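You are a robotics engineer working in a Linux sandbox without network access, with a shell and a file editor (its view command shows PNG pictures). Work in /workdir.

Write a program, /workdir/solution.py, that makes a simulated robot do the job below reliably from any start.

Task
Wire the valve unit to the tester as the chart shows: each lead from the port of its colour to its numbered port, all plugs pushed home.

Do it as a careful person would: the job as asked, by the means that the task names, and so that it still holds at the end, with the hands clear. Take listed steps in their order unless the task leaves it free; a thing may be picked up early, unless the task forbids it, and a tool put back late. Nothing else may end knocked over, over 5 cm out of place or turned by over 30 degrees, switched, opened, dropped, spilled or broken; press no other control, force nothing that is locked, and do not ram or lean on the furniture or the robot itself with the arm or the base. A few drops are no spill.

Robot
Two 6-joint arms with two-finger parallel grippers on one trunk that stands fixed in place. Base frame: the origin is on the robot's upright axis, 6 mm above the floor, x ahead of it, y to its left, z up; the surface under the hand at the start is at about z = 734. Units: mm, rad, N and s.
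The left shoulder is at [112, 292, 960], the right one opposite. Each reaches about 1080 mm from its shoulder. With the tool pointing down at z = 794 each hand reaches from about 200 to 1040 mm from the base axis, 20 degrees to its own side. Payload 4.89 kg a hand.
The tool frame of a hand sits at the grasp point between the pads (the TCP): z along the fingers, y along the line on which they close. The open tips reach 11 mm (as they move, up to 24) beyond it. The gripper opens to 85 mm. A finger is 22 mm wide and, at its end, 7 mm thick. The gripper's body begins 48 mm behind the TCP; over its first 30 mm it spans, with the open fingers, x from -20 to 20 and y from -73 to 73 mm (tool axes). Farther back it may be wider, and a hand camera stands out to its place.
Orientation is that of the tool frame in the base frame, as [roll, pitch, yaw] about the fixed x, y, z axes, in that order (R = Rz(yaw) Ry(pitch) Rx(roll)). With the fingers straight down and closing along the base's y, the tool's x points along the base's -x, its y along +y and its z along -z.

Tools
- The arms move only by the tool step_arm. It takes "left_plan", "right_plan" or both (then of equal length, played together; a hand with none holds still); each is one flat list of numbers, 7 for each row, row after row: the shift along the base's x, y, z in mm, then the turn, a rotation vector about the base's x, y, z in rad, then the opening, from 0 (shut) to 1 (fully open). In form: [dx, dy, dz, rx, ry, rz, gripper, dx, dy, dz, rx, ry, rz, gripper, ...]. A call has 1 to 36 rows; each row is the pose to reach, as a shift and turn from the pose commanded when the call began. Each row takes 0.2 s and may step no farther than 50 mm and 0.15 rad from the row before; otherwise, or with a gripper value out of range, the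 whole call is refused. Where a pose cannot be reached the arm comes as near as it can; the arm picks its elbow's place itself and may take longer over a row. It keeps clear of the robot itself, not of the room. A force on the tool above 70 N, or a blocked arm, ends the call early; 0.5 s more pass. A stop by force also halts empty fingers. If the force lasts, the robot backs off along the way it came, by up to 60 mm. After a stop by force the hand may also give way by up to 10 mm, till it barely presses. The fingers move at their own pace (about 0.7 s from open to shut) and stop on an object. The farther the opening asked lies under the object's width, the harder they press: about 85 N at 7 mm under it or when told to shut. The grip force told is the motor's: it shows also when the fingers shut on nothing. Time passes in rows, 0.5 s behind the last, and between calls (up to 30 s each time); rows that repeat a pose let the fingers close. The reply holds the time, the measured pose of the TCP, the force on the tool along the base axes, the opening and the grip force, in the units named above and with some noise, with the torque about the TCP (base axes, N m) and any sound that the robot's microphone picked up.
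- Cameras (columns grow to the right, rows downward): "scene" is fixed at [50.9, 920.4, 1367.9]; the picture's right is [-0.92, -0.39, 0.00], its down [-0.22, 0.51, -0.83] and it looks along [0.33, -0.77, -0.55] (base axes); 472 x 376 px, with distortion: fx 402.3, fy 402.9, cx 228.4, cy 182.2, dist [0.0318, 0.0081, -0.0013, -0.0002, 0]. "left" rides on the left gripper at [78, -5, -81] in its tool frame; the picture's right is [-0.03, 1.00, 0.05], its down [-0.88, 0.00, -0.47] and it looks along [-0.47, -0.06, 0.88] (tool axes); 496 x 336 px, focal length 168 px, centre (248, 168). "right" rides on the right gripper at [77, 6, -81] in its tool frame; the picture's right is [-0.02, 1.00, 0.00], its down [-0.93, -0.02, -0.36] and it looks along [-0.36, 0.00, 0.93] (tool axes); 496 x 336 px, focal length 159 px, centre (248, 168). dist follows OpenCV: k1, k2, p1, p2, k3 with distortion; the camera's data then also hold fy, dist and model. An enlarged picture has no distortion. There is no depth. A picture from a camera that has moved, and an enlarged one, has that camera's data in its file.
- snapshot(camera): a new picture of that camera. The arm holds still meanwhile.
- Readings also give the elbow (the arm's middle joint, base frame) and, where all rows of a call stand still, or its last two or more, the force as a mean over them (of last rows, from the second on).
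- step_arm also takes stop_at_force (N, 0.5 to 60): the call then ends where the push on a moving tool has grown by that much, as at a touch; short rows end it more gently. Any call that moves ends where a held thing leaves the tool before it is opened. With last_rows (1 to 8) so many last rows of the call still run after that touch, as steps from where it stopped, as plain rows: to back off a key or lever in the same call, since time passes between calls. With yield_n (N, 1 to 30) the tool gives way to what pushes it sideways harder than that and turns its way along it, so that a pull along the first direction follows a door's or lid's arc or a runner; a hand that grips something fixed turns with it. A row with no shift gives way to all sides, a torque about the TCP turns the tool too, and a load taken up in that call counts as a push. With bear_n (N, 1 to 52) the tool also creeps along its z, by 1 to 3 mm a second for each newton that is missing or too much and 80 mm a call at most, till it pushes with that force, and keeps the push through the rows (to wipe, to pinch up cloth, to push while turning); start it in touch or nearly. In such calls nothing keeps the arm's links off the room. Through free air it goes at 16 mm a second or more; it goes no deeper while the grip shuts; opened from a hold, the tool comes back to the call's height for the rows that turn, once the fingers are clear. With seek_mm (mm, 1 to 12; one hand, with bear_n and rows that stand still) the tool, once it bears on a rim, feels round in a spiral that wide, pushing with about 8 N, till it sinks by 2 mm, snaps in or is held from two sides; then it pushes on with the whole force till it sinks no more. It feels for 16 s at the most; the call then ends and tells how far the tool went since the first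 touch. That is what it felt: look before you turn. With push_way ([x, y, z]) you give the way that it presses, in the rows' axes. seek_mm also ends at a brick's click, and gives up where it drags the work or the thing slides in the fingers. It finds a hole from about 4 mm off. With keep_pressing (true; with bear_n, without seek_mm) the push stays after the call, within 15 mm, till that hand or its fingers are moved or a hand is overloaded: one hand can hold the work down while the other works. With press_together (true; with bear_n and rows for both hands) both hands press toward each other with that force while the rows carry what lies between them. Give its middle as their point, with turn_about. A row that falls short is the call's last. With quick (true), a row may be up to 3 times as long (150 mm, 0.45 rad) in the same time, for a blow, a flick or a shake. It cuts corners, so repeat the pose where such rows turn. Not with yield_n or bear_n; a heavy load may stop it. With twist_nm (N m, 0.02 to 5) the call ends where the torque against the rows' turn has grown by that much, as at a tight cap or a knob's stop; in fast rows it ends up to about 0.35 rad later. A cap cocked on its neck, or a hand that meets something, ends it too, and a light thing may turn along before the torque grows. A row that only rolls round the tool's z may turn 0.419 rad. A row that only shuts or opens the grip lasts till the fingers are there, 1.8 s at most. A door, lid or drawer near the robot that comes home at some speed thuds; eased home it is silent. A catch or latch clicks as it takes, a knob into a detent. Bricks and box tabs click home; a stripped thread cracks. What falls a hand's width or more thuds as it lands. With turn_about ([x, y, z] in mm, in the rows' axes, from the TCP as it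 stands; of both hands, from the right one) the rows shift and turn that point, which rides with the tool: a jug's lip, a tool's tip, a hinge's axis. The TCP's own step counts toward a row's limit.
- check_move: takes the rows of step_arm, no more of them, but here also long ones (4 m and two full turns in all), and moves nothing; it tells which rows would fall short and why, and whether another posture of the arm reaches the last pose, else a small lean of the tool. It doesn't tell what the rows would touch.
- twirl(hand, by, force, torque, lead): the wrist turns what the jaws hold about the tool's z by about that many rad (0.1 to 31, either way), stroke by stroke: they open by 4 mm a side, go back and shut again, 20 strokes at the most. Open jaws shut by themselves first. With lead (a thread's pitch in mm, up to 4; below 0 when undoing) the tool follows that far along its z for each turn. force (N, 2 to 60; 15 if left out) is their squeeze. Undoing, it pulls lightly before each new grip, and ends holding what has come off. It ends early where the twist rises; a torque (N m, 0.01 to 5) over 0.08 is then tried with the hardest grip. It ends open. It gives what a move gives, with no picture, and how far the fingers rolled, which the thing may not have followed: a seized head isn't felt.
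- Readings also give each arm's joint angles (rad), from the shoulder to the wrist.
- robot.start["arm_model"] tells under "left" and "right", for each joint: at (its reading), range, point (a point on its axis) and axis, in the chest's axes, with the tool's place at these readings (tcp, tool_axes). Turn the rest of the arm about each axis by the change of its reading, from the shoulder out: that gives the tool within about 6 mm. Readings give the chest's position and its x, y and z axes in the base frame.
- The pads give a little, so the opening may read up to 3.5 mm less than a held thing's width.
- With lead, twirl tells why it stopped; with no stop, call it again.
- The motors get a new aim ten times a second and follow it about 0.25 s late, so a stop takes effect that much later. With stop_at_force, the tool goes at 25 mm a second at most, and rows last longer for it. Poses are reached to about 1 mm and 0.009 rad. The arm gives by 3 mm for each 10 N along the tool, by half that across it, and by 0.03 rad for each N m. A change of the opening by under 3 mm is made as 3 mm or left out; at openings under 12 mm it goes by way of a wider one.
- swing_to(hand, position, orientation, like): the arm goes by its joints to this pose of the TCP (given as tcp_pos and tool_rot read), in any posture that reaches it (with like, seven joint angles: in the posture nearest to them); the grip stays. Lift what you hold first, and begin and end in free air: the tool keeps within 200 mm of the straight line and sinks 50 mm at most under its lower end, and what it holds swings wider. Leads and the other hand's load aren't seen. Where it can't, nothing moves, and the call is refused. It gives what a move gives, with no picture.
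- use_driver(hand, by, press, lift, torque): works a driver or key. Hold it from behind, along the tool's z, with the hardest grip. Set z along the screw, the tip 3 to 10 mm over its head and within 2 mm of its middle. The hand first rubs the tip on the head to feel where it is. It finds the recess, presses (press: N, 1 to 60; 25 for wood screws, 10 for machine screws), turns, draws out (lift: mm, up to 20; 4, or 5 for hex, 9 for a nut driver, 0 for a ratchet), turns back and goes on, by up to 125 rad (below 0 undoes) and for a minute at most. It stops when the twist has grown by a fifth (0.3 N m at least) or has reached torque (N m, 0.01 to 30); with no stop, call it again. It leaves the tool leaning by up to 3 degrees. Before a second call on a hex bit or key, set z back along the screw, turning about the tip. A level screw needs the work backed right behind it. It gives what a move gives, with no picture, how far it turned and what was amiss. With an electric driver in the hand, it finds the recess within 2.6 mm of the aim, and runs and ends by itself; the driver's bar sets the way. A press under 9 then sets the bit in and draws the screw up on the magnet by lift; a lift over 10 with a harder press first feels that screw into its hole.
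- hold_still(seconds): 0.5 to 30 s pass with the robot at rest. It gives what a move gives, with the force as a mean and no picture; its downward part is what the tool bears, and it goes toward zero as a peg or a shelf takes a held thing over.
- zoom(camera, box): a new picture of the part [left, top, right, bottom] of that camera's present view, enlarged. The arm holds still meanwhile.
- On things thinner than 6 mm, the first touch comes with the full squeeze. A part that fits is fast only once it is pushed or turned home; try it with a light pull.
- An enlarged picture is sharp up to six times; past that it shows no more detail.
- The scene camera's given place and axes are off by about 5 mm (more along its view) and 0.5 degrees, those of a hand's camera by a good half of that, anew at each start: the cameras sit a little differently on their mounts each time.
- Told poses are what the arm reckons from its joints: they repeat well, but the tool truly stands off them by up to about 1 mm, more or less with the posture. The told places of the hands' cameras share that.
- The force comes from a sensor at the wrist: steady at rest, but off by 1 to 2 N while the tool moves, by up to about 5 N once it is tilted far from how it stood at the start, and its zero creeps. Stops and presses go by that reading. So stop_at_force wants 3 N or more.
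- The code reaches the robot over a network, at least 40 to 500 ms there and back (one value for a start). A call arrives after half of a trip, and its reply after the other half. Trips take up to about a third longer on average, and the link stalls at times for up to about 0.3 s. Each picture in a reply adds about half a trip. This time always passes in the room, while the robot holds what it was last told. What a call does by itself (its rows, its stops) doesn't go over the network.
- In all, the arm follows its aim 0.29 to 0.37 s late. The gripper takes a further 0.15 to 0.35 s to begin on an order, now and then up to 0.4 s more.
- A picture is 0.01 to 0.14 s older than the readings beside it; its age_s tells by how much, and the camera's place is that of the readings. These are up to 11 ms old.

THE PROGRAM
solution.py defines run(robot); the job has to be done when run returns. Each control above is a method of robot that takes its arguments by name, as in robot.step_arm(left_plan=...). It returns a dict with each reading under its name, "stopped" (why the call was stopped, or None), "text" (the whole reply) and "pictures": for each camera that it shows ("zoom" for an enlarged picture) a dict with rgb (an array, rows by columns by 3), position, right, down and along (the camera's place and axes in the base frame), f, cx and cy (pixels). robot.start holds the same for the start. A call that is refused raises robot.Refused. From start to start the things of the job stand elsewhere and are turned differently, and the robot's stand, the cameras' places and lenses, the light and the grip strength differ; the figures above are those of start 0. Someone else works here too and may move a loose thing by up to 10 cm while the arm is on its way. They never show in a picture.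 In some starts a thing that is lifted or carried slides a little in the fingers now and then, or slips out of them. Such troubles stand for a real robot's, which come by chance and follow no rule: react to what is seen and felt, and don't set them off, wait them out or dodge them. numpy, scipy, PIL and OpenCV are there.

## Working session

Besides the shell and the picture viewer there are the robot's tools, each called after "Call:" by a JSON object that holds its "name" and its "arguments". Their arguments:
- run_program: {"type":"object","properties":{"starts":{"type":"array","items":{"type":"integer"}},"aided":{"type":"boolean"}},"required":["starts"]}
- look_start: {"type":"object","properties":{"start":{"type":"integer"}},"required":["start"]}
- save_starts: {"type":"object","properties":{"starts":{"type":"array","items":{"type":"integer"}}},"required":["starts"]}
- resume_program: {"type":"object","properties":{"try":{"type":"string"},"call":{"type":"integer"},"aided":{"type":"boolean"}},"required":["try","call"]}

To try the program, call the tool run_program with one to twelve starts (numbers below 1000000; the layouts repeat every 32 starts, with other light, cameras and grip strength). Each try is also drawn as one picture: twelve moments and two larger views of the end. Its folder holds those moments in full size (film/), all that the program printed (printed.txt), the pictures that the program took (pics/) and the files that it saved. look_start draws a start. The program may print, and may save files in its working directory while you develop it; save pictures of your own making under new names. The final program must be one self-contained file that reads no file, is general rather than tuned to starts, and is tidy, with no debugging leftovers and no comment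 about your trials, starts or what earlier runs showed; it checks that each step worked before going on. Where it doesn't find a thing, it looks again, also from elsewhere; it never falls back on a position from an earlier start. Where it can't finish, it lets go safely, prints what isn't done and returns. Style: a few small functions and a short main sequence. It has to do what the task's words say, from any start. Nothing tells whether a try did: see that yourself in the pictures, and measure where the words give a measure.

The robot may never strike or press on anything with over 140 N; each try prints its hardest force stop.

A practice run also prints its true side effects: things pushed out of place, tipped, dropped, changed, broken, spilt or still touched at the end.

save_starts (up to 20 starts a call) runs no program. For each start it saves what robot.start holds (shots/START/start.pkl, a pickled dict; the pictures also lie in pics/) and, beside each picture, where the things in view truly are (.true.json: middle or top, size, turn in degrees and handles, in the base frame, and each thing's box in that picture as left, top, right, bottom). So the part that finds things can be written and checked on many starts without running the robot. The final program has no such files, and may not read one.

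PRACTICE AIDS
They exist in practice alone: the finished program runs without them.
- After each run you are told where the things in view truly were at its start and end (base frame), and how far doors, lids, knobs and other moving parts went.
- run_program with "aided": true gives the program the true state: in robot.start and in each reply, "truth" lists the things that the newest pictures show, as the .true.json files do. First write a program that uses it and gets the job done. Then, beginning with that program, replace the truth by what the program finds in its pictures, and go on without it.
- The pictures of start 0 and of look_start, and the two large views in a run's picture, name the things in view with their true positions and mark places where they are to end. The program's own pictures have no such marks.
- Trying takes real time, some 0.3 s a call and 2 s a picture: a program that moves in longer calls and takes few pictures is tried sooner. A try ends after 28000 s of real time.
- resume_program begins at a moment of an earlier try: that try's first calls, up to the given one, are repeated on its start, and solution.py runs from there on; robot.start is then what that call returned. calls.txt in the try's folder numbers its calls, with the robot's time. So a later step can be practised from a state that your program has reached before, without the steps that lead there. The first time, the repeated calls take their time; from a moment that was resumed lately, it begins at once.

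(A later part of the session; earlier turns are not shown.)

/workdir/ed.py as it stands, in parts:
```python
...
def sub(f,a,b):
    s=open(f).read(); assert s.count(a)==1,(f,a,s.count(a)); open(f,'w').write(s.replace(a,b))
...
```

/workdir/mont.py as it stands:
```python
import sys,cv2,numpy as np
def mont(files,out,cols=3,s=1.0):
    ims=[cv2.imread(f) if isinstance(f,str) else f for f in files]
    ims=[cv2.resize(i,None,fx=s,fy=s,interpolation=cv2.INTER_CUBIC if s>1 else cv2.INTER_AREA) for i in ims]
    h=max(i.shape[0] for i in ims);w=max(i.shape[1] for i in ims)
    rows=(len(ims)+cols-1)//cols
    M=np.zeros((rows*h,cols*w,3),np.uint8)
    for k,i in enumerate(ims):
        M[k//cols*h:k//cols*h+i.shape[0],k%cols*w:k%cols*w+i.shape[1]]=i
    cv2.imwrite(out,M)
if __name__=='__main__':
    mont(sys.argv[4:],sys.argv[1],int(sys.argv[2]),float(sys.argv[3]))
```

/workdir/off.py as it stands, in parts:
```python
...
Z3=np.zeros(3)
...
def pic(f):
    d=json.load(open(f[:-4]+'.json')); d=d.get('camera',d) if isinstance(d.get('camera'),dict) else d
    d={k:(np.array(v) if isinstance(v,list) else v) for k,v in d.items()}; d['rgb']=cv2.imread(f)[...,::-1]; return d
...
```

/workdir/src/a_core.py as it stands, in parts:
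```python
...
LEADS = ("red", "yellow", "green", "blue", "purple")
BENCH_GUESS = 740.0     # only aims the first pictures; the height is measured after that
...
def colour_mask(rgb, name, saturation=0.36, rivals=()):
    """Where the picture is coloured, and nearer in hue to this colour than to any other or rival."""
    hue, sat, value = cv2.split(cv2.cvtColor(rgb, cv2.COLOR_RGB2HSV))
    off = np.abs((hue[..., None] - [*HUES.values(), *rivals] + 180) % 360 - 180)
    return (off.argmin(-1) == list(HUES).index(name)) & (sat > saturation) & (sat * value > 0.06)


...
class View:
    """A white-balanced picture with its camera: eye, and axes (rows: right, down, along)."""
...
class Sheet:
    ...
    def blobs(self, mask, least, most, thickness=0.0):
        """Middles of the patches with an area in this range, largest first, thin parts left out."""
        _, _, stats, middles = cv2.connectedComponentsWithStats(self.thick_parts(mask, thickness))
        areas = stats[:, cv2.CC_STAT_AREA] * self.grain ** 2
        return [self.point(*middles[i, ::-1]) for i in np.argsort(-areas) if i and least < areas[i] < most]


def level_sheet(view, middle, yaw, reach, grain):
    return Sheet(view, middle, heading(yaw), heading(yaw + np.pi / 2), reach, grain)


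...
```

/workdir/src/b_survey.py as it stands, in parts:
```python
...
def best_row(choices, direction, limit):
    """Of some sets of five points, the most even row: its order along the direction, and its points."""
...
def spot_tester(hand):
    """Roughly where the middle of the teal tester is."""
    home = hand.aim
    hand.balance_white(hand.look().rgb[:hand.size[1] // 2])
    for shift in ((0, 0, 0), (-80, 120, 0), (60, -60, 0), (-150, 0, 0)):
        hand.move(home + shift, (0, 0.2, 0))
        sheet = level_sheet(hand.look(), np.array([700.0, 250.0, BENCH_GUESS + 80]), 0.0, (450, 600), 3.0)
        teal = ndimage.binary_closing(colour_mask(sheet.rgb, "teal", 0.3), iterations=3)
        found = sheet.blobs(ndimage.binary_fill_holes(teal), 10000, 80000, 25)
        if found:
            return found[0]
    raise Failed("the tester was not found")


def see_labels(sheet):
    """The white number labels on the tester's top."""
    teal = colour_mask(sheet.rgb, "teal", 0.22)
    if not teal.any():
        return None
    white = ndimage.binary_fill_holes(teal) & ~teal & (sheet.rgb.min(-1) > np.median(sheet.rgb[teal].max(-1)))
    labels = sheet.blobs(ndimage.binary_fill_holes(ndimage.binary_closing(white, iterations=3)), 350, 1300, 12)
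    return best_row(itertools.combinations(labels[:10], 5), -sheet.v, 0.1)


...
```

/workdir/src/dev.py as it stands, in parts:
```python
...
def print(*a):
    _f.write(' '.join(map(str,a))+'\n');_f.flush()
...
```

```bash
cd /workdir && cat src/d_act.py src/e_main.py; cat build.sh; cat off.py; cat ed.py
```

```text
# ---------------------------------------------------------------- picking up

def gripper_points(opening):
    """Points on the outside of the gripper and its camera, from between the fingertips."""
    heights = np.arange(0, 131, 5.0)
    half = opening / 2
    wide = np.interp(heights, (0, 12, 38, 50, 70, 93, 110), (half + 8, half + 13, half + 14, half + 31, 55, 66, 50))
    deep = np.interp(heights, (0, 35, 40, 70, 93, 110), (11, 11, 14, 18, 20, 38))
    body = [np.c_[a * deep, b * wide, heights] for a in (-1, 0, 1) for b in np.linspace(-1, 1, 9)]
    return np.vstack(body + [box(np.array([-78, 0, 112]), 0.0, (20, 22, 18))])


def height_map(bench, plug, sheet):
    """How high the things round a plug stand over the bench, and where other leads lie."""
    near = np.abs((sheet.points - plug.place) @ attitude(plug.yaw) + (2, 0, 0))
    others = np.any([colour_mask(sheet.rgb, colour, 0.3) for colour in LEADS if colour != plug.colour], axis=0)
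    own = colour_mask(sheet.rgb, plug.colour) | (dark_mask(sheet.rgb) & (bench.room(sheet.points) > 25))
    things = (others | (own & ~(near < (20, 9, 9)).all(-1))) & (bench.local(sheet.points)[..., 0] > -325)
    tall = sheet.thick_parts(things, 8) > 0
    if (others & (near < (26, 5, 9)).all(-1)).sum() * sheet.grain ** 2 > 12:    # a cord lies across the plug
        tall |= others
    for other in bench.plugs:
        if other.colour != plug.colour:
            tall |= np.linalg.norm(sheet.points - other.place - (HALF_LENGTH + 4) * heading(other.yaw), axis=-1) < 7
    return np.where(tall, 2 * HALF_WIDTH, CORD * things), others


def fits(bench, hand, tips, angles, opening):
    """Whether the hand, with its fingertips here, keeps clear of the units and of its own arm's column."""
    frame = attitude(*angles)
    return (hand.radius(tips + WRIST * frame[:, 2]) > NEAREST
            and bench.room(tips + gripper_points(opening) @ frame.T).min() > 1.5)


def best_in_reach(hand, grasps):
    for grasp in sorted(grasps, key=lambda grasp: grasp.cost)[:40]:
        above = grasp.place + (TRAVEL - TIPS) * attitude(*grasp.angles)[:, 2]
        if hand.reaches([above, grasp.place], grasp.angles):
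            print('grasp', 'cost %.0f' % grasp.cost, np.array(grasp.angles), grasp.opening, grasp.along, grasp.ready)  #DBG
            return grasp
    return None


def plan_grasp(bench, hand, plug, sheet, luck):
    """The best hold on a plug: one that is ready for plugging in if there is room, else any to draw it out by."""
    heights, others = height_map(bench, plug, sheet)
    grasps = []
    for along, (roll, height, play) in itertools.product((-3, 0, -7, 5, -11, 10, -15, 15), HOLDS):
        point, opening = plug.place + along * heading(plug.yaw), 2 * (HALF_WIDTH + play)
        x, y = np.meshgrid(np.arange(-12.5, 13), np.arange(-opening / 2 - 9, opening / 2 + 9.5))
        under = point + np.dstack([x, y, 0 * x]) @ attitude(plug.yaw).T
        in_way = sheet.sample(heights, under) > height + y * np.sin(roll) - 0.5
        in_way &= (np.abs(y) > HALF_WIDTH + 2.5) | (sheet.sample(others, under) > 0.5)
        for pitch in (0, 0.3, -0.3, 0.6, -0.6):
            angles, lift = (hand.nearest_yaw(plug.yaw, point), pitch, roll), 11 * np.sin(pitch)
            tips = np.r_[point[:2], bench.top[hand] + height + abs(lift)] + lift * heading(plug.yaw)
            if fits(bench, hand, tips, angles, opening):
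                ready = -8 < along < 1 and pitch == roll == 0 and height < 7
                cost = in_way.sum() + 0.3 * abs(along + 3) + 2 * height - play + 20 * abs(roll) + 15 * abs(pitch)
                cost += 12 * (not ready) + luck()
                grasps.append(Grasp(cost, tips + TIPS * attitude(*angles)[:, 2], angles, opening, along, ready))
    return best_in_reach(hand, grasps)


def plan_press(bench, hand, plug, luck):
    """The best way to set the shut fingertips on a plug: flat if there is room, else by their lowest edge."""
    leans = (0, 0.2, -0.2, 0.4, -0.4, 0.6, -0.6)
    poses = [(*pose, 0) for pose in itertools.product((0, np.pi / 2, -np.pi / 2), leans, leans)]
    presses = []
    for along, (yaw, pitch, roll, back) in itertools.product((0, -9, 9), poses + [(0, 0, 0, i) for i in range(1, 15)]):
        angles = (bench.yaw + yaw, pitch, roll)
        frame = attitude(*angles)
        touch = plug.place + along * heading(plug.yaw) + HALF_WIDTH * UP
        tips = touch + frame @ (11 * np.sign(pitch) - back, 7 * np.sign(roll), 0)
        if fits(bench, hand, tips, angles, 0):
            cost = abs(along) + 5 * abs(yaw) + 60 * (abs(pitch) + abs(roll)) + 0.7 * back + luck()
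            presses.append(Grasp(cost, tips + TIPS * frame[:, 2], angles, 0, along, False))
    return best_in_reach(hand, presses)


def approach(hand, grasp):
    axis = attitude(*grasp.angles)[:, 2]
    hand.move(grasp.place + (TRAVEL - TIPS) * axis, grasp.angles, grasp.opening, rest=0)
    hand.move(grasp.place + 30 * axis, grasp.angles, step=25, rest=0)
    if not hand.move(grasp.place, grasp.angles, step=3, stop_at_force=6):
        if np.linalg.norm(hand.aim - grasp.place) > 4.5:
            raise Failed("the fingers met something on the way down")
        hand.move(hand.aim + 1.2 * UP)


def take(hand, grasp):
    approach(hand, grasp)
    gap = hand.grip(0)
    print('gap', gap)  #DBG
    if not 11 < gap < 17.5:
        raise Failed("the fingers did not shut on the plug alone")


def free_spot(bench, hand, near, plug=None):
    """A clear place on the bench near a point, with room for the hand and within reach of a plug's cord."""
    sheet = bench.sheets[bench.hands[int(bench.local(near)[1] < 0)]]
    colours = [colour for colour in LEADS if not plug or colour != plug.colour]
    leads = np.any([colour_mask(sheet.rgb, colour, 0.18) for colour in colours], axis=0)
    points, clear = sheet.points[::5, ::5], ndimage.distance_transform_edt(~leads)[::5, ::5] * sheet.grain
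    ahead, aside, _ = np.moveaxis(bench.local(points), -1, 0)
    way = np.linalg.norm(points - near, axis=-1)
    cost = way - 10 * np.minimum(clear, 42) - 10 * np.minimum(bench.room(points + 48 * UP), 85)
    cost += 1e4 * ((ahead > -40) | (ahead < -240) | (np.abs(aside) > 460) | (hand.radius(points) < NEAREST + 35))
    if plug:
        end = other_end(bench, plug)
        drag = np.linalg.norm(points - end, axis=-1) - max(500, np.linalg.norm(near - end))
        cost += 30 * np.maximum(0, drag) + 1e3 * (way < 40)
    return points.reshape(-1, 3)[cost.argmin()]


def feel_bench(bench, hand):
    """The bench's height by a touch with the fingertips; touches elsewhere too if the cameras tell another."""
    heights = []
    for ahead, aside in ((-130, 280), (-80, 420), (-220, 150)):
        spot = free_spot(bench, hand, bench.middle + bench.frame @ (ahead, hand.sign * aside, 0))
        spot = np.r_[spot[:2], bench.top[hand] + TIPS]
        hand.move(spot + 120 * UP, (bench.yaw, 0, 0), 15, rest=0)
        hand.move(spot + 12 * UP, rest=0)
        hand.move(spot - 10 * UP, step=1.2, stop_at_force=5)
        print('bench', hand.read("tcp_pos")[2] - TIPS, bench.top[hand])  #DBG
        if hand.reply["stopped"]:
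            heights.append(hand.read("tcp_pos")[2] - TIPS)
            if abs(heights[-1] - bench.top[hand]) < 2.5:
                break
        hand.move(spot + 120 * UP, rest=0)
    if not heights:
        raise Failed("the bench top was not felt")
    return min(heights)


def carry(hand, place, angles=None):
    """Moves what is held, minding the pull on its cord."""
    if not hand.move(place, angles, step=20, stop_at_force=10) and hand.reply["stopped"]:
        raise Failed("the lead caught or slipped on the way")


def lay_down(bench, hand, place, yaw, pitch=0.0):
    """Lowers what is held until it meets the bench, and lets go."""
    hand.move(np.r_[place[:2], hand.aim[2]], (yaw, pitch, 0), step=20, stop_at_force=10, rest=0)
    height = TIPS * np.cos(pitch) + 11 * abs(np.sin(pitch)) + 2.5
    hand.move(np.r_[hand.aim[:2], bench.top[hand] + height], step=4, stop_at_force=4)
    hand.grip(float(hand.read("finger_gap")) + 12)


def draw_out(bench, hand, plug, grasp):
    """Takes a plug that is held awkwardly to a clear place, to pick it up anew there."""
    place = grasp.place + free_spot(bench, hand, plug.place, plug) - plug.place
    print('draw out', bench.local(place)[:2].round())  #DBG
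    carry(hand, hand.aim + 20 * attitude(*grasp.angles)[:, 2])
    carry(hand, np.r_[place[:2], hand.aim[2]])
    lay_down(bench, hand, place, *grasp.angles[:2])


def slide_out(bench, hand, plug, press):
    """Sets the fingertips on a plug that cannot be gripped and slides it toward a clear place."""
    way, out = free_spot(bench, hand, plug.place, plug) - plug.place, -heading(bench.yaw)
    ways = [way * min(1.0, 80 / np.linalg.norm(way))]
    if press.angles[1:] == (0, 0) and (press.place - plug.place - press.along * heading(plug.yaw)) @ out > 7.5:
        # Pressed at its edge, a plug slides only lengthwise.
        ways = [length * (0.26 * out - heading(plug.yaw)) for length in (50, 25)]
    tips = press.place - TIPS * attitude(*press.angles)[:, 2]
    clear = [way for way in ways
             if all(fits(bench, hand, point, press.angles, 0) for point in np.linspace(tips, tips + way, 12))]
    approach(hand, press)
    pressing = {"bear_n": 6, "keep_pressing": True, "push_way": [0, 0, -1]}
    hand.move(rest=5, **pressing)
    print('slide', (clear[0] if clear else 60 * out) @ bench.frame, hand.read('tcp_pos') - press.place)  #DBG
    hand.move(hand.aim + (clear[0] if clear else 60 * out), step=2, **pressing)
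    hand.move(hand.aim + 70 * attitude(*press.angles)[:, 2], rest=0)


# ---------------------------------------------------------------- plugging in

def line_up(hand, port, expected):
    """Looks at the held plug; gives the TCP's place and angles that put its pin's tip at the socket's mouth."""
    middle, pitch = see_held(hand, expected)
    if not (-2 < middle[0] < 13 and middle[2] > -TIPS - 2 and abs(pitch) < 0.2):
        raise Failed("the plug has slid in the fingers")
    angles = (port.yaw, 0.02 - pitch, 0)
    return port.place - attitude(*angles) @ (middle + attitude(0, pitch) @ (HALF_LENGTH + PIN, 0, 0)), angles


def ease_off(hand, way):
    """Backs off until the hand no longer pushes this way."""
    hand.move(hand.aim + GIVE * min(0.0, hand.read("ft_force") @ way) * way)


def push_home(hand, port, mouth, angles, patient):
    """Pushes harder and harder until the plug snaps in and bottoms; gives up early if the pin does not enter."""
    way, heard = heading(port.yaw), hand.heard

    def push(force):
        hand.move(mouth + (PIN + 2 + GIVE * force) * way, angles, step=1.6, stop_at_force=force)
        if hand.read("finger_gap") < 8:
            raise Failed("the plug slipped out of the fingers")
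        return (hand.read("tcp_pos") - mouth) @ way

    for force in (24, 36, 48, 58):
        depth = push(force)
        heard += hand.heard
        print('push', force, '%.1f' % depth, heard)  #DBG
        snapped, slid = "snap" in heard and depth > PIN - 3, depth > PIN + 3
        if snapped or slid:
            break
        if depth < (2.0 if patient else 2.5) and (force > 24 or not patient):
            return False
    if snapped:
        push(force)    # the snap comes a little before the bottom
    ease_off(hand, way)
    return snapped or (push_by_shoulder(hand, port) if slid else depth > PIN - 1)


def push_by_shoulder(hand, port):
    """For fingers that slide along a plug: if its pin is in, they go round its boot and push from there."""
    way, angles = heading(port.yaw), (port.yaw, 0.03, 0)
    out = see_seated(hand.look(box(port.place - 25 * way, port.yaw, (45, 15, 9))), port)
    if out is None or out > PIN - 2.5:
        return False
    home = port.place - (2 * HALF_LENGTH + 12) * way + (TIPS - 9) * UP
    hand.grip(27)
    for lift in (2.0, 0.5, 3.5):    # the hand sinks a little under a push
        hand.move(home - (out + 3) * way, angles, step=4)
        hand.grip(CORD + 1.5)
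        hand.move(home + (4 + GIVE * 55) * way + lift * UP, angles, step=1.6, stop_at_force=55)
        seated = "snap" in hand.heard or (hand.read("tcp_pos") - home) @ way > -1
        print('shoulder', lift, (hand.read("tcp_pos") - home) @ way, hand.heard)  #DBG
        ease_off(hand, way)
        hand.grip(27)
        if seated:
            return True
    raise Failed("the plug went only part of the way in")


def plug_in(hand, port, expected):
    way = heading(port.yaw)
    before = port.place - 48 * way - expected[2] * UP
    carry(hand, hand.aim + 30 * UP)
    lift = before + 30 * UP
    carry(hand, np.r_[hand.aim[:2], lift[2]] + min(0.0, (before - hand.aim) @ way - 45) * way)
    carry(hand, lift - 45 * way, (port.yaw, 0, 0))
    carry(hand, lift - 20 * way)
    for feeling in (False, True, True):
        hand.move(lift - 20 * way, rest=2)
        mouth, angles = line_up(hand, port, expected)
        carry(hand, mouth - 12 * way + 25 * UP, angles)
        carry(hand, mouth - (4 if feeling else 8) * way)
        if feeling:
            hand.move(bear_n=14, seek_mm=5, push_way=way.tolist(), rest=2)
            tip = hand.read("tcp_pos") + attitude(*hand.read_angles()) @ ((port.place - mouth) @ attitude(*angles))
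            mouth = mouth + (tip - port.place) - ((tip - port.place) @ way) * way
        if push_home(hand, port, mouth, angles, feeling):
            hand.grip(27)
            return
        hand.move(mouth - 15 * way, step=2)
        carry(hand, lift)
    raise Failed("the plug did not go home")


def connect(bench, port, plug):
    """One go at a port: plugs it, or first brings the plug to where it can be taken well."""
    hand = port.hand
    port.tries += 1
    across = -hand.sign * bench.local(plug.place)[1]
    if across > -60:
        bench.park(bench.hands[hand is bench.hands[0]], out=min(400 + across, 650))
    plug, sheet = look_close(bench, hand, plug)
    # After a miss, a random extra cost leads to another hold.
    luck = functools.partial(np.random.default_rng(port.tries).uniform, 0, 20 * port.misses)
    grasp = plan_grasp(bench, hand, plug, sheet, luck)
    cramped = not grasp or (grasp.cost > 45 and port.tries % 3)
    press = plan_press(bench, hand, plug, luck) if cramped else None
    port.misses += 1
    if press:
        slide_out(bench, hand, plug, press)
        port.misses = 0
    elif not grasp:
        raise Failed("there is no room to take hold of the plug")
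    else:
        take(hand, grasp)
        port.misses = 0
        if grasp.ready:
            plug_in(hand, port, np.array([-grasp.along, 0, bench.top[hand] + HALF_WIDTH - hand.read("tcp_pos")[2]]))
            port.home = True
        else:
            draw_out(bench, hand, plug, grasp)


def let_go(bench, hand, plug):
    """After a mishap: puts down whatever the fingers still hold."""
    if hand.opening == 0 and hand.read("finger_gap") > 0.6 and hand.aim[2] > bench.top[hand] + TIPS + 12:
        here = np.r_[hand.aim[:2], plug.place[2]]
        lay_down(bench, hand, free_spot(bench, hand, here, plug), hand.angles[0])
    elif hand.opening == 0:
        hand.grip(float(hand.read("finger_gap")) + 12)
    hand.move(hand.aim + 50 * attitude(*hand.angles)[:, 2], rest=0)


def reseat(bench, port, out):
    """Pushes home a plug that stands this far out of its socket; if it jams, draws it out and plugs it in anew."""
    hand, way, angles, held = port.hand, heading(port.yaw), (port.yaw, 0, 0), np.array([3, 0, 6 - TIPS])
    mouth = port.place - attitude(port.yaw) @ held - (PIN + HALF_LENGTH) * way
    try:
        take(hand, Grasp(0, mouth + (PIN - out) * way, angles, 27, -held[0], True))
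        if push_home(hand, port, mouth, angles, True):
            hand.grip(27)
        else:
            hand.move(mouth - 25 * way, angles, step=1.6)
            plug_in(hand, port, held)
        port.home = True
    except Failed as trouble:
        print(f"The {port.colour} plug in the {port.owner} is loose: {trouble}.")
        let_go(bench, hand, Plug(port.colour, np.r_[port.place[:2], bench.top[hand] + HALF_WIDTH], port.yaw, 0))
    bench.park(hand)


def inspect(bench):
    """Looks down on both rows of ports and reseats loose plugs. Gives the ports whose plug was not seen home."""
    amiss = []
    for owner, row in bench.rows.items():
        ports = [port for port in bench.ports if port.owner == owner]
        hand, yaw = ports[0].hand, ports[0].yaw
        hand.peer(row[2] - HALF_LENGTH * heading(yaw), 190, (yaw, 0, 0), slant=0.05)
        view = hand.look(box(row[2] - HALF_LENGTH * heading(yaw), yaw, (50, 125, 0)))
        outs = [see_seated(view, port) for port in ports]
        usual = min(0.0, np.median([out or 0.0 for out in outs]))
        for port, out in zip(ports, outs):
            port.home = out is not None and out < usual + PROUD
            if not port.home:
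                amiss.append(port)
                if out is not None:
                    reseat(bench, port, out)
        bench.park(hand)
    return amiss


# ---------------------------------------------------------------- the job

def set_up(robot):
    """Finds the ports, reads the chart and feels the bench's height."""
    bench = Bench(robot)
    print(' '.join(p.colour for p in bench.ports), bench.middle, round(bench.yaw, 2))  #DBG
    survey(bench)
    bench.top = {hand: feel_bench(bench, hand) for hand in bench.hands}
    return bench


def wire_up(bench):
    """Plugs in lead ends until none that is wanted can be found."""
    while not all(port.home for port in bench.ports):
        for back, out in ((150, 300), (230, 380), (90, 220)):
            survey(bench, back, out)
            pair = choose_next(bench)
            if pair:
                break
        else:
            return
        port, plug = pair
        print('== next', port.owner[0], port.colour, '#%d' % bench.hands[0].robot.n, bench.local(plug.place)[:2].round(), ' '.join('%s(%d,%d|%.2f)' % (p.colour[0], *bench.local(p.place)[:2], p.score) for p in bench.plugs))  #DBG
        _keep(bench)  #DBG
        try:
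            connect(bench, port, plug)
        except Failed as trouble:
            print(f"The {port.colour} plug for the {port.owner} needs another go: {trouble}.")
            port.misses += 1
            let_go(bench, port.hand, plug)
        bench.park(port.hand)


def run(robot):
    not_done = "all five leads"
    try:
        bench = set_up(robot)
        for _ in range(4):
            wire_up(bench)
            amiss = inspect(bench)
            if not amiss:
                print("All five leads are wired as the chart shows.")
                return
            not_done = ", ".join(f"the {port.colour} plug at the {port.owner}" for port in amiss)
    except Failed as trouble:
        print(f"Stopped: {trouble}.")
    print(f"Not seen plugged home: {not_done}.")
#!/bin/bash
# dev build (logs to log.txt, rec.pkl) by default; "final" strips the #DBG lines
cd /workdir
if [ "$1" = final ]; then cat src/[a-e]_*.py | grep -v '#DBG' > solution.py; else cat src/[a-e]_*.py src/dev.py > solution.py; fi
python3 -m py_compile solution.py
import pickle,glob,sys,os
for f in sorted(glob.glob('src/[a-e]_*.py')): exec(open(f).read())
from mont import mont
np.set_printoptions(precision=2,suppress=True,linewidth=200)
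def bgr(x): return np.ascontiguousarray((np.clip(x,0,1)*255).astype(np.uint8)[...,::-1])
def zooms(r):
    log=pickle.load(open(r+'/rec.pkl','rb'))
    return [(i,k['camera'],x['pictures']['zoom']) for i,(n,k,x) in enumerate(log) if n=='zoom'],log
Z3=np.zeros(3)
def load_state(f):
    d=pickle.load(open(f,'rb')); b=Bench.__new__(Bench); b.hands=[]
    for h in d['hands']:
        H=Hand.__new__(Hand); vars(H).update(h); b.hands.append(H)
    b.ports=[]
    for p in d['ports']:
        P=Port.__new__(Port); vars(P).update(p); P.hand=b.hands[p['hand']=='right']; b.ports.append(P)
    b.top=dict(zip(b.hands,d['top'])); b.sheets={}; b.plugs=[]
    for k in ('yaw','frame','middle','rows'): setattr(b,k,d[k])
    return b
def states(r): return sorted((int(f.split('state')[-1][:-4]),f) for f in glob.glob(r+'/state*.pkl'))
def held_pics(r):
    Zs,log=zooms(r); S=states(r); out=[]
    for i,c,p in Zs:
        q=log[i-1][2]
        if log[i-1][0]=='step_arm' and 11<q[c+'_finger_gap']<18 and q[c+'_gripper_force']>20:
            b=load_state([f for n,f in S if n<i][-1]); h=b.hands[c=='right']; h.reply=q
            T=[t for t in log[i][2].get('truth',[]) if 'plug' in t['name']]
            t=min(T,key=lambda t:np.linalg.norm(t['centre']-h.read('tcp_pos'))) if T else None
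            out.append((i,h,View(p,h.gains,h.shift,h.turn),t))
    return out
import json
def pic(f):
    d=json.load(open(f[:-4]+'.json')); d=d.get('camera',d) if isinstance(d.get('camera'),dict) else d
    d={k:(np.array(v) if isinstance(v,list) else v) for k,v in d.items()}; d['rgb']=cv2.imread(f)[...,::-1]; return d
def gains_of(p):
    px=(p['rgb'][:168]/255.); px=px[px.min(-1)>0.15]; return 1/np.median(px/px.mean(1,keepdims=True),axis=0)
import re
A,B,C,D,M=('src/%s.py'%n for n in ('a_core','b_survey','c_plugs','d_act','e_main'))
def sub(f,a,b):
    s=open(f).read(); assert s.count(a)==1,(f,a,s.count(a)); open(f,'w').write(s.replace(a,b))
def func(f,name,new):
    s=open(f).read(); m=re.search(r'^def %s\(.*?(?=^def |^class |^# ---|\Z)'%name,s,re.S|re.M); assert m,name
    open(f,'w').write(s[:m.start()]+(new.strip('\n')+'\n\n\n' if new else '')+s[m.end():])
```

```bash
cd /workdir && ls shots runs | tr '\n' ' '; ls runs/028_start24/pics | head -30; cat runs/028_start24/calls.txt | head -30; ls shots/128 shots/128/pics
```

```text
runs: 002_start1 003_start0 004_start0 005_start0 006_start0 007_start0 007_start1 007_start2 007_start3 007_start5 007_start6 007_start7 007_start8 008_start0 008_start6 009_start0 010_start0 010_start1 010_start2 010_start3 010_start4 010_start5 010_start6 010_start7 011_start2 012_start2 013_start2 014_start10 014_start11 014_start12 014_start13 014_start14 014_start34 014_start35 014_start39 014_start8 014_start9 015_start11 015_start12 015_start13 015_start15 015_start16 015_start17 015_start34 015_start40 016_start17 017_start17 018_start64 018_start65 018_start66 018_start67 018_start68 018_start69 018_start70 018_start71 018_start72 018_start73 018_start74 018_start75 019_start73 020_start72 021_start105 021_start76 021_start77 021_start78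 021_start79 021_start8 021_start80 021_start81 022_start77 023_start77 024_start17 025_start17 026_start105 027_start17 028_start18 028_start19 028_start20 028_start21 028_start22 028_start23 028_start24 028_start25 028_start26 028_start27 028_start28 028_start29  shots: 0 1 10 11 128 129 130 131 132 133 134 135 136 137 138 139 140 141 142 143 144 145 146 2 24 3 4 5 6 7 8 9 000_left.json
000_left.png
000_right.json
000_right.png
000_scene.json
000_scene.png
001_zoom.json
001_zoom.png
002_zoom.json
002_zoom.png
003_zoom.json
003_zoom.png
005_zoom.json
005_zoom.png
007_zoom.json
007_zoom.png
010_zoom.json
010_zoom.png
012_zoom.json
012_zoom.png
1 0.1 s zoom
2 0.4 s zoom
3 0.7 s zoom
4 2.3 s step_arm
5 2.5 s zoom
6 4.5 s step_arm
7 4.7 s zoom
8 7.1 s step_arm
9 7.3 s zoom
10 9.7 s step_arm
11 9.9 s zoom
shots/128:
pics
start.pkl

shots/128/pics:
000_left.json
000_left.png
000_left.true.json
000_right.json
000_right.png
000_right.true.json
000_scene.json
000_scene.png
000_scene.true.json
```

```bash
cd /workdir && python3 -c "
import json
d=json.load(open('shots/128/pics/000_left.true.json'))
for t in (d if isinstance(d,list) else d['things']): 
    if 'plug' not in t['name']: print(t)
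"; ls runs/028_start18/pics | head -24; head -14 runs/028_start18/calls.txt
```

```text
{'name': 'red test lead', 'centre': [408.0, 283.0, 738.0], 'corners': [[414.0, 17.0, 742.0], [414.0, 17.0, 742.0], [461.0, 560.0, 742.0], [461.0, 560.0, 742.0]], 'top_z': 742.0, 'box': [94, 84, 306, 145]}
{'name': 'blue test lead', 'centre': [262.0, 122.0, 739.0], 'corners': [[224.0, 380.0, 742.0], [305.0, -132.0, 743.0], [321.0, -114.0, 742.0], [224.0, 380.0, 742.0]], 'top_z': 745.0, 'box': [13, 0, 237, 69]}
{'name': 'yellow test lead', 'centre': [316.0, 98.0, 737.0], 'corners': [[318.0, -186.0, 742.0], [318.0, -186.0, 742.0], [316.0, 382.0, 742.0], [316.0, 382.0, 742.0]], 'top_z': 742.0, 'box': [0, 49, 236, 76]}
{'name': 'green test lead', 'centre': [437.0, 174.0, 737.0], 'corners': [[338.0, 440.0, 742.0], [502.0, -101.0, 742.0], [502.0, -101.0, 742.0], [338.0, 440.0, 742.0]], 'top_z': 742.0, 'box': [66, 87, 263, 135]}
{'name': 'purple test lead', 'centre': [343.0, 147.0, 740.0], 'corners': [[269.0, 393.0, 742.0], [335.0, -114.0, 742.0], [335.0, -114.0, 742.0], [269.0, 393.0, 742.0]], 'top_z': 742.0, 'box': [28, 46, 244, 106]}
000_left.json
000_left.png
000_right.json
000_right.png
000_scene.json
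000_scene.png
001_zoom.json
001_zoom.png
002_zoom.json
002_zoom.png
003_zoom.json
003_zoom.png
005_zoom.json
005_zoom.png
007_zoom.json
007_zoom.png
010_zoom.json
010_zoom.png
012_zoom.json
012_zoom.png
014_zoom.json
014_zoom.png
017_zoom.json
017_zoom.png
1 0.0 s zoom
2 0.1 s zoom
3 0.2 s zoom
4 1.6 s step_arm
5 1.9 s zoom
6 3.6 s step_arm
7 3.7 s zoom
8 5.5 s step_arm
9 5.5 s zoom
10 7.5 s step_arm
11 7.5 s zoom
12 9.9 s step_arm
13 10.0 s zoom
14 13.4 s step_arm
```

View /workdir/runs/028_start24/pics/005_zoom.png

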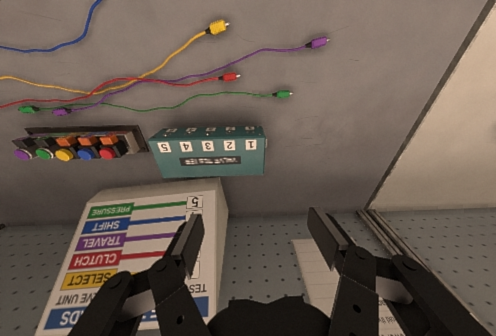

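```bash
cd /workdir && cat > t_tester.py <<'EOF'
from off import *
import re
def gains2(ps):
    g=np.ones(3)
    for p in ps:
        px=(p['rgb'][:168]*g/255.); px=px[px.min(-1)>0.15]; g=g/np.median(px/px.mean(1,keepdims=True),axis=0)
    return g
for r in sorted(glob.glob('runs/0*')):
    if not os.path.exists(r+'/pics/005_zoom.png') or not os.path.exists(r+'/pics/003_zoom.png'): continue
    g=gains2([pic(r+'/pics/001_zoom.png'),pic(r+'/pics/003_zoom.png')])
    v=View(pic(r+'/pics/005_zoom.png'),g,Z3,Z3)
    sheet = level_sheet(v, np.array([700.0, 250.0, BENCH_GUESS + 80]), 0.0, (450, 600), 3.0)
    out=[];ref=None
    for s in (0.4,0.35,0.3,0.25,0.2,0.16,0.12):
        teal = ndimage.binary_closing(colour_mask(sheet.rgb, "teal", s), iterations=3)
        found = sheet.blobs(ndimage.binary_fill_holes(teal), 10000, 80000, 25)
        if found and ref is None: ref=found[0]
        out.append('%d:%3.0f'%(len(found),np.linalg.norm(found[0]-ref)) if found else '  -  ')
    near=np.linalg.norm(sheet.points-ref,axis=-1)<70
    hsv=cv2.cvtColor(sheet.rgb,cv2.COLOR_RGB2HSV); m=near&colour_mask(sheet.rgb,'teal',0.12)
    print(r[5:].ljust(14),g,' '.join(out),ref[:2].round(),np.percentile(hsv[m][:,0],[50]),np.percentile(hsv[m][:,1],[25,50,75]))
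EOF
python3 t_tester.py
```

```text
008_start0     [0.96 0.96 1.08]   -     -   1:  0 1:  5 1:  5 1:  6 1:  6 [567. 369.] [183.8] [0.31 0.33 0.34]
008_start6     [1.   0.99 1.01]   -     -   1:  0 1:  2 1:  2 1:  3 1:  3 [882. 276.] [180.11] [0.31 0.35 0.4 ]
010_start0     [0.96 0.97 1.08]   -     -   1:  0 1:  5 1:  6 1:  6 1:  6 [567. 369.] [183.85] [0.31 0.33 0.34]
010_start1     [1.02 0.99 1.  ]   -   1:  0 1:  1 1:  2 1:  2 1:  1 1:  1 [903. 240.] [183.41] [0.29 0.35 0.41]
010_start2     [0.92 0.99 1.1 ] 1:  0 1:  9 1:  9 1: 10 1: 10 1: 10 1: 10 [629. 172.] [182.87] [0.35 0.4  0.44]
010_start3     [1.01 0.99 1.  ]   -     -   1:  0 1:  0 1:  1 1:  2 1:  2 [723. 226.] [188.48] [0.29 0.33 0.36]
010_start4     [0.96 1.02 1.02]   -   1:  0 1:  1 1:  1 1:  1 1:  1 1:  1 [682. 318.] [186.25] [0.31 0.36 0.4 ]
010_start5     [0.99 1.   1.01] 1:  0 1:  1 1:  1 1:  1 1:  1 1:  0 1:  0 [683. 316.] [188.58] [0.36 0.41 0.46]
010_start6     [1.   0.99 1.01]   -     -   1:  0 1:  1 1:  3 1:  3 1:  3 [882. 275.] [180.16] [0.31 0.35 0.4 ]
010_start7     [0.95 0.96 1.09]   -   1:  0 1:  2 1:  3 1:  2 1:  3 1:  3 [633. 240.] [190.57] [0.33 0.36 0.4 ]
014_start10    [1.08 0.99 0.94]   -   1:  0 1: 36 1: 37 1: 37 1: 37 1: 37 [651. 296.] [181.28] [0.33 0.36 0.38]
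014_start11    [1. 1. 1.]   -     -   1:  0 1:  1 1:  1 1:  2 1:  2 [751. 269.] [176.36] [0.29 0.33 0.37]
014_start12    [1.02 1.   0.98]   -   1:  0 1:  2 1:  3 1:  3 1:  3 1:  3 [628. 278.] [189.88] [0.34 0.37 0.39]
014_start13    [0.97 0.99 1.04]   -     -     -   1:  0 1:  1 1:  1 1:  1 [678. 161.] [182.66] [0.25 0.27 0.29]
014_start14    [1.06 0.92 1.03]   -   1:  0 1:  1 1:  1 1:  1 1:  1 1:  1 [641. 217.] [183.7] [0.35 0.38 0.4 ]
014_start34    [0.95 1.01 1.04]   -     -     -   1:  0 1:  1 1:  1 1:  1 [632. 167.] [172.13] [0.25 0.29 0.32]
014_start35    [1.   0.96 1.04]   -   1:  0 1:  0 1:  1 1:  1 1:  1 1:  1 [722. 223.] [188.89] [0.33 0.38 0.44]
014_start39    [1.02 0.96 1.02]   -     -   1:  0 1:  6 1:  8 1:  8 1:  8 [636. 241.] [182.55] [0.29 0.31 0.33]
014_start8     [1.06 0.95 1.01]   -   1:  0 1: 18 1: 25 1: 25 1: 25 1: 26 [878. 292.] [187.92] [0.31 0.4  0.46]
014_start9     [1.05 0.97 0.98]   -     -   1:  0 1:  1 1:  2 1:  2 1:  3 [640. 417.] [184.83] [0.28 0.31 0.33]
015_start11    [1. 1. 1.]   -     -   1:  0 1:  1 1:  0 1:  1 1:  1 [751. 269.] [176.34] [0.29 0.33 0.37]
015_start12    [1.02 1.   0.98]   -   1:  0 1:  2 1:  3 1:  3 1:  3 1:  3 [628. 278.] [189.84] [0.34 0.37 0.39]
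015_start13    [0.97 0.99 1.04]   -     -     -   1:  0 1:  1 1:  2 1:  2 [678. 161.] [182.5] [0.25 0.27 0.29]
015_start15    [1.01 1.01 0.99] 1:  0 1:  1 1:  2 1:  1 1:  1 1:  1 1:  1 [605. 306.] [184.27] [0.36 0.4  0.45]
015_start16    [0.94 0.97 1.1 ]   -   1:  0 1:  5 1:  5 1:  5 1:  5 1:  5 [592. 195.] [181.61] [0.31 0.34 0.36]
015_start17    [0.99 0.96 1.05]   -   1:  0 1:  5 1:  5 1:  5 1:  5 1:  5 [562. 273.] [189.71] [0.33 0.36 0.38]
015_start34    [0.95 1.01 1.04]   -     -     -   1:  0 1:  1 1:  1 1:  1 [632. 168.] [172.16] [0.26 0.29 0.32]
015_start40    [0.93 0.96 1.11]   -     -   1:  0 1: 14 1: 15 1: 15 1: 16 [907. 249.] [193.82] [0.24 0.31 0.35]
018_start64    [1.01 0.99 0.99]   -   1:  0 1:  1 1:  1 1:  0 1:  1 1:  1 [564. 369.] [186.95] [0.32 0.35 0.38]
018_start65    [0.93 0.97 1.13]   -   1:  0 1:  6 1:  6 1:  5 1:  4 1:  4 [910. 250.] [186.87] [0.29 0.37 0.42]
018_start66    [1.   0.96 1.05]   -   1:  0 1:  1 1:  1 1:  1 1:  1 1:  1 [628. 166.] [186.83] [0.36 0.4  0.46]
018_start67    [1.01 0.95 1.04]   -   1:  0 1: 31 1: 31 1: 31 1: 31 1: 31 [743. 254.] [185.59] [0.31 0.35 0.4 ]
018_start68    [0.97 1.01 1.03]   -     -   1:  0 1: 11 1: 12 1: 12 1: 12 [665. 340.] [181.44] [0.29 0.33 0.4 ]
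018_start69    [0.94 1.02 1.04]   -   1:  0 1:  1 1:  2 1:  2 1:  2 1:  2 [683. 319.] [177.02] [0.33 0.36 0.41]
018_start70    [1.05 0.96 1.  ] 1:  0 1: 10 1: 10 1: 11 1: 10 1: 10 1: 11 [866. 283.] [192.32] [0.34 0.42 0.53]
018_start71    [0.97 0.97 1.07]   -     -   1:  0 1:  1 1:  1 1:  2 1:  2 [634. 236.] [179.79] [0.3  0.33 0.35]
018_start72    [0.94 0.98 1.11]   -   1:  0 1:  3 1:  4 1:  4 1:  3 1:  3 [899. 238.] [192.7] [0.27 0.35 0.4 ]
018_start73    [0.99 1.   1.02]   -     -   1:  0 1:  3 1:  3 1:  2 1:  2 [633. 412.] [182.66] [0.28 0.31 0.38]
018_start74    [0.96 1.02 1.02]   -     -   1:  0 1:  2 1:  2 1:  1 1:  2 [630. 266.] [178.16] [0.29 0.32 0.35]
018_start75    [0.99 0.99 1.02]   -   1:  0 1:  1 1:  2 1:  2 1:  2 1:  2 [763. 266.] [183.49] [0.3  0.33 0.36]
021_start105   [0.99 1.03 0.99]   -     -   1:  0 1:  1 1:  2 1:  2 1:  2 [634. 410.] [180.63] [0.29 0.33 0.36]
021_start76    [0.99 0.99 1.02]   -   1:  0 1:  2 1:  2 1:  2 1:  2 1:  2 [633. 273.] [185.53] [0.35 0.37 0.39]
021_start77    [0.92 0.99 1.1 ] 1:  0 1: 11 1: 11 1: 11 1: 10 1: 10 1: 10 [679. 175.] [186.82] [0.35 0.39 0.44]
021_start78    [0.98 1.03 0.99]   -   1:  0 1:  3 1:  4 1:  4 1:  4 1:  4 [646. 219.] [187.59] [0.34 0.36 0.38]
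021_start79    [1.05 1.02 0.94]   -   1:  0 1:  0 1:  0 1:  1 1:  1 1:  1 [609. 311.] [188.53] [0.33 0.38 0.44]
021_start8     [1.06 0.95 1.01]   -   1:  0 1: 18 1: 26 1: 25 1: 26 1: 26 [878. 292.] [187.95] [0.31 0.4  0.46]
021_start80    [1.   1.   0.99]   -     -   1:  0 1:  2 1:  3 1:  3 1:  3 [592. 193.] [184.76] [0.29 0.33 0.35]
021_start81    [0.96 0.98 1.07]   -     -   1:  0 1:  7 1:  7 1:  7 1:  7 [566. 273.] [176.57] [0.3  0.33 0.36]
028_start18    [0.95 0.97 1.09]   -     -   1:  0 1:  4 1:  4 1:  5 1:  5 [642. 303.] [185.43] [0.29 0.32 0.35]
028_start19    [1.06 0.99 0.95] 1:  0 1:  0 1:  1 1:  2 1:  2 1:  1 1:  1 [698. 198.] [188.96] [0.34 0.39 0.44]
028_start20    [1.04 1.02 0.94]   -     -   1:  0 1:  2 1:  2 1:  2 1:  2 [652. 140.] [189.85] [0.29 0.32 0.33]
028_start21    [0.96 1.01 1.03]   -     -   1:  0 1:  1 1:  1 1:  2 1:  2 [695. 229.] [180.19] [0.28 0.32 0.35]
028_start22    [0.98 0.99 1.02]   -   1:  0 1:  4 1:  4 1:  4 1:  4 1:  4 [645. 139.] [176.13] [0.32 0.35 0.37]
028_start23    [0.97 0.99 1.03]   -   1:  0 1: 11 1: 10 1: 11 1: 11 1: 11 [731. 198.] [189.01] [0.34 0.39 0.45]
028_start24    [0.89 1.01 1.12]   -     -     -   1:  0 1: 32 1: 32 1: 32 [721. 195.] [182.05] [0.23 0.27 0.29]
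028_start25    [0.99 1.01 1.  ] 1:  0 1: 16 1: 18 1: 18 1: 18 1: 18 1: 18 [580. 274.] [187.81] [0.35 0.39 0.41]
028_start26    [0.98 0.97 1.06]   -     -   1:  0 1: 11 1: 11 1: 12 1: 12 [714. 279.] [181.42] [0.28 0.31 0.33]
028_start27    [1.05 0.95 1.01]   -   1:  0 1:  0 1:  1 1:  1 1:  0 1:  0 [628. 153.] [181.03] [0.34 0.38 0.42]
028_start28    [0.97 1.01 1.03]   -   1:  0 1:  1 1:  1 1:  0 1:  1 1:  0 [639. 228.] [176.] [0.35 0.37 0.38]
028_start29    [1.03 0.97 1.  ]   -   1:  0 1: 33 1: 34 1: 34 1: 34 1: 34 [608. 353.] [191.78] [0.33 0.37 0.4 ]
```

```bash
cd /workdir && cat > t_labels.py <<'EOF'
from off import *
def gains2(ps):
    g=np.ones(3)
    for p in ps:
        px=(p['rgb'][:168]*g/255.); px=px[px.min(-1)>0.15]; g=g/np.median(px/px.mean(1,keepdims=True),axis=0)
    return g
def labels(sheet,s):
    teal = colour_mask(sheet.rgb, "teal", s)
    if not teal.any():
        return None
    white = ndimage.binary_fill_holes(teal) & ~teal & (sheet.rgb.min(-1) > np.median(sheet.rgb[teal].max(-1)))
    labels = sheet.blobs(ndimage.binary_fill_holes(ndimage.binary_closing(white, iterations=3)), 350, 1300, 12)
    return best_row(itertools.combinations(labels[:10], 5), -sheet.v, 0.1)
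for r in sorted(glob.glob('runs/0*')):
    if not os.path.exists(r+'/pics/005_zoom.png') or not os.path.exists(r+'/pics/003_zoom.png'): continue
    g=gains2([pic(r+'/pics/001_zoom.png'),pic(r+'/pics/003_zoom.png')])
    v=View(pic(r+'/pics/005_zoom.png'),g,Z3,Z3)
    sheet = level_sheet(v, np.array([700.0, 250.0, BENCH_GUESS + 80]), 0.0, (450, 600), 3.0)
    teal = ndimage.binary_closing(colour_mask(sheet.rgb, "teal", 0.19), iterations=3)
    mid = sheet.blobs(ndimage.binary_fill_holes(teal), 10000, 80000, 25)[0]
    Z=sorted(glob.glob(r+'/pics/*_zoom.png'))[4:6]
    out=[]
    for z in Z:
        sh=level_sheet(View(pic(z),g,Z3,Z3),mid,0.0,(110,220),1.0)
        out.append(''.join('Y' if labels(sh,s) else '-' for s in (0.32,0.28,0.25,0.22,0.19,0.16,0.13,0.1,0.07)))
    print(r[5:].ljust(14),out)
EOF
python3 t_labels.py
```

```text
008_start0     ['YYYYYYYYY', '-YYYYYYYY']
008_start6     ['YYYYYYYYY', '-YYYYYYYY']
010_start0     ['YYYYYYYYY', '-YYYYYYYY']
010_start1     ['YYYYYYYYY', 'YYYYYYYYY']
010_start2     ['YYYYYYYYY', 'YYYYYYYYY']
010_start3     ['YYYYYYYYY', 'YYYYYYYYY']
010_start4     ['YYYYYYYYY', 'YYYYYYYYY']
010_start5     ['YYYYYYYYY', 'YYYYYYYYY']
010_start6     ['YYYYYYYYY', '-YYYYYYYY']
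010_start7     ['YYYYYYYYY', 'YYYYYYYYY']
014_start10    ['YYYYYYYYY', 'YYYYYYYYY']
014_start11    ['YYYYYYYYY', '-YYYYYYYY']
014_start12    ['YYYYYYYYY', 'YYYYYYYYY']
014_start13    ['-YYYYYYYY', '--YYYYYYY']
014_start14    ['YYYYYYYYY', 'YYYYYYYYY']
014_start34    ['-YYYYYYYY', '--YYYYYYY']
014_start35    ['YYYYYYYYY', 'YYYYYYYYY']
014_start39    ['-YYYYYYYY', '-YYYYYYYY']
014_start8     ['YYYYYYYYY', 'YYYYYYYYY']
014_start9     ['YYYYYYYYY', '-YYYYYYYY']
015_start11    ['YYYYYYYYY', '-YYYYYYYY']
015_start12    ['YYYYYYYYY', 'YYYYYYYYY']
015_start13    ['-YYYYYYYY', '--YYYYYYY']
015_start15    ['YYYYYYYYY', 'YYYYYYYYY']
015_start16    ['YYYYYYYYY', 'YYYYYYYYY']
015_start17    ['YYYYYYYYY', 'YYYYYYYYY']
015_start34    ['-YYYYYYYY', '--YYYYYYY']
015_start40    ['-YYYYYYYY', '--YYYYYYY']
018_start64    ['YYYYYYYYY', 'YYYYYYYYY']
018_start65    ['YYYYYYYYY', 'YYYYYYYYY']
018_start66    ['YYYYYYYYY', 'YYYYYYYYY']
018_start67    ['YYYYYYYYY', 'YYYYYYYYY']
018_start68    ['-YYYYYYYY', '-YYYYYYYY']
018_start69    ['YYYYYYYYY', 'YYYYYYYYY']
018_start70    ['YYYYYYYYY', 'YYYYYYYYY']
018_start71    ['YYYYYYYYY', 'YYYYYYYYY']
018_start72    ['YYYYYYYYY', 'YYYYYYYYY']
018_start73    ['-YYYYYYYY', '-YYYYYYYY']
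018_start74    ['YYYYYYYYY', '-YYYYYYYY']
018_start75    ['YYYYYYYYY', 'YYYYYYYYY']
021_start105   ['YYYYYYYYY', 'YYYYYYYYY']
021_start76    ['YYYYYYYYY', 'YYYYYYYYY']
021_start77    ['YYYYYYYYY', 'YYYYYYYYY']
021_start78    ['YYYYYYYYY', 'YYYYYYYYY']
021_start79    ['YYYYYYYYY', 'YYYYYYYYY']
021_start8     ['YYYYYYYYY', 'YYYYYYYYY']
021_start80    ['YYYYYYYYY', '-YYYYYYYY']
021_start81    ['YYYYYYYYY', 'YYYYYYYYY']
028_start18    ['YYYYYYYYY', '-YYYYYYYY']
028_start19    ['YYYYYYYYY', 'YYYYYYYYY']
028_start20    ['-YYYYYYYY', '-YYYYYYYY']
028_start21    ['-YYYYYYYY', '-YYYYYYYY']
028_start22    ['YYYYYYYYY', 'YYYYYYYYY']
028_start23    ['YYYYYYYYY', 'YYYYYYYYY']
028_start24    ['--YYYYYYY', '---YYYYYY']
028_start25    ['YYYYYYYYY', 'YYYYYYYYY']
028_start26    ['-YYYYYYYY', '-YYYYYYYY']
028_start27    ['YYYYYYYYY', 'YYYYYYYYY']
028_start28    ['YYYYYYYYY', 'YYYYYYYYY']
028_start29    ['YYYYYYYYY', 'YYYYYYYYY']
```

```bash
cd /workdir && python3 - <<'EOF'
from ed import *
sub(B,'colour_mask(sheet.rgb, "teal", 0.3)','colour_mask(sheet.rgb, "teal", 0.16)')
sub(B,'colour_mask(sheet.rgb, "teal", 0.22)','colour_mask(sheet.rgb, "teal", 0.14)')
EOF
cat runs/028_start18/pics/007_zoom.json; echo; cat > t_caps.py <<'EOF'
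from off import *
def gains2(ps):
    g=np.ones(3)
    for p in ps:
        px=(p['rgb'][:168]*g/255.); px=px[px.min(-1)>0.15]; g=g/np.median(px/px.mean(1,keepdims=True),axis=0)
    return g
def caps(sheet,s):
    caps = [sheet.blobs(colour_mask(sheet.rgb, colour, s, rivals=(28,)), 200, 1000, 12)[:4] for colour in LEADS]
    return best_row(itertools.product(*caps), -sheet.v, 0.2)
for r in sorted(glob.glob('runs/0*')):
    if r<'runs/014': continue
    Z=sorted(glob.glob(r+'/pics/*_zoom.png'))
    if len(Z)<30 or not Z[0].endswith('001_zoom.png'): continue
    g=gains2([pic(Z[1])])
    out=[]
    for z in Z[13:15]:
        p=pic(z); v=View(p,g,Z3,Z3)
        # centre of picture on plane
        d=np.array([(248-p['cx'])/p['f'],(168-p['cy'])/p['f'],1])@v.axes
        mid=v.eye+d*(821-v.eye[2])/d[2]
        yaw=np.arctan2(-p['right'][0],p['right'][1])
        sh=level_sheet(v,mid,yaw,(110,220),1.0)
        res=[caps(sh,s) for s in (0.55,0.5,0.45,0.4,0.35,0.3,0.25,0.2,0.15)]
        out.append(''.join('-' if not x else 'Y' if list(x[0])==[0,3,1,2,4] else 'x' for x in res))
    print(r[5:].ljust(14),out)
EOF
python3 t_caps.py
```

```text
{"position": [565.1, 362.6, 1068.3], "right": [-0.0394, 0.9992, -0.0074], "down": [0.8853, 0.0384, 0.4634], "along": [0.4633, 0.0116, -0.8861], "f": 277.4, "cx": 324.2, "cy": 239.6, "age_s": 0.085}
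014_start10    ['-YYYYYYYY', '---YYYYYY']
014_start11    ['-YYYYYYYY', '-YYYYYYYY']
014_start13    ['---------', '---------']
014_start14    ['-YYYYYYYY', '-YYYYYYYY']
014_start34    ['---------', '---------']
014_start35    ['-YYYYYYYY', '--YYYYYYY']
014_start39    ['--YYYYYYY', '--YYYYYYY']
014_start8     ['-YYYYYYYY', '-YYYYYYYY']
014_start9     ['-YYYYYYYY', '---YYYYYY']
015_start11    ['-YYYYYYYY', '--YYYYYYY']
015_start12    ['-YYYYYYYY', '--YYYYYYY']
015_start13    ['---------', '---------']
015_start15    ['-YYYYYYYY', '--YYYYYYY']
015_start16    ['-YYYYYYYY', '--YYYYYYY']
015_start17    ['-YYYYYYYY', '--YYYYYYY']
015_start34    ['---------', '---------']
015_start40    ['--YYYYYYY', '---YYYYYY']
018_start64    ['-YYYYYYYY', '--YYYYYYY']
018_start65    ['YYYYYYYYY', 'YYYYYYYYY']
018_start66    ['-YYYYYYYY', '--YYYYYYY']
018_start67    ['YYYYYYYYY', '-YYYYYYYY']
018_start68    ['--YYYYYYY', '--YYYYYYY']
018_start69    ['-YYYYYYYY', '--YYYYYYY']
018_start70    ['-YYYYYYYY', '--YYYYYYY']
018_start71    ['-YYYYYYYY', '---YYYYYY']
018_start72    ['-YYYYYYYY', '--YYYYYYY']
018_start73    ['--YYYYYYY', '---YYYYYY']
018_start74    ['-YYYYYYYY', '--YYYYYYY']
018_start75    ['-YYYYYYYY', '-YYYYYYYY']
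021_start105   ['--YYYYYYY', '--YYYYYYY']
021_start76    ['--YYYYYYY', '---YYYYYY']
021_start77    ['YYYYYYYYY', '-YYYYYYYY']
021_start78    ['--YYYYYYY', '---YYYYYY']
021_start79    ['-YYYYYYYY', '--YYYYYYY']
021_start8     ['-YYYYYYYY', '-YYYYYYYY']
021_start80    ['-YYYYYYYY', '--YYYYYYY']
021_start81    ['--YYYYYYY', '---YYYYYY']
028_start18    ['--YYYYYYY', '---YYYYYY']
028_start19    ['-YYYYYYYY', '-YYYYYYYY']
028_start20    ['---YYYYYY', '----YYYYY']
028_start21    ['-YYYYYYYY', '--YYYYYYY']
028_start22    ['-YYYYYYYY', '--YYYYYYY']
028_start23    ['YYYYYYYYY', '-YYYYYYYY']
028_start25    ['-YYYYYYYY', '--YYYYYYY']
028_start26    ['--YYYYYYY', '---YYYYYY']
028_start27    ['-YYYYYYYY', '--YYYYYYY']
028_start28    ['-YYYYYYYY', '--YYYYYYY']
028_start29    ['-YYYYYYYY', '--YYYYYYY']
```

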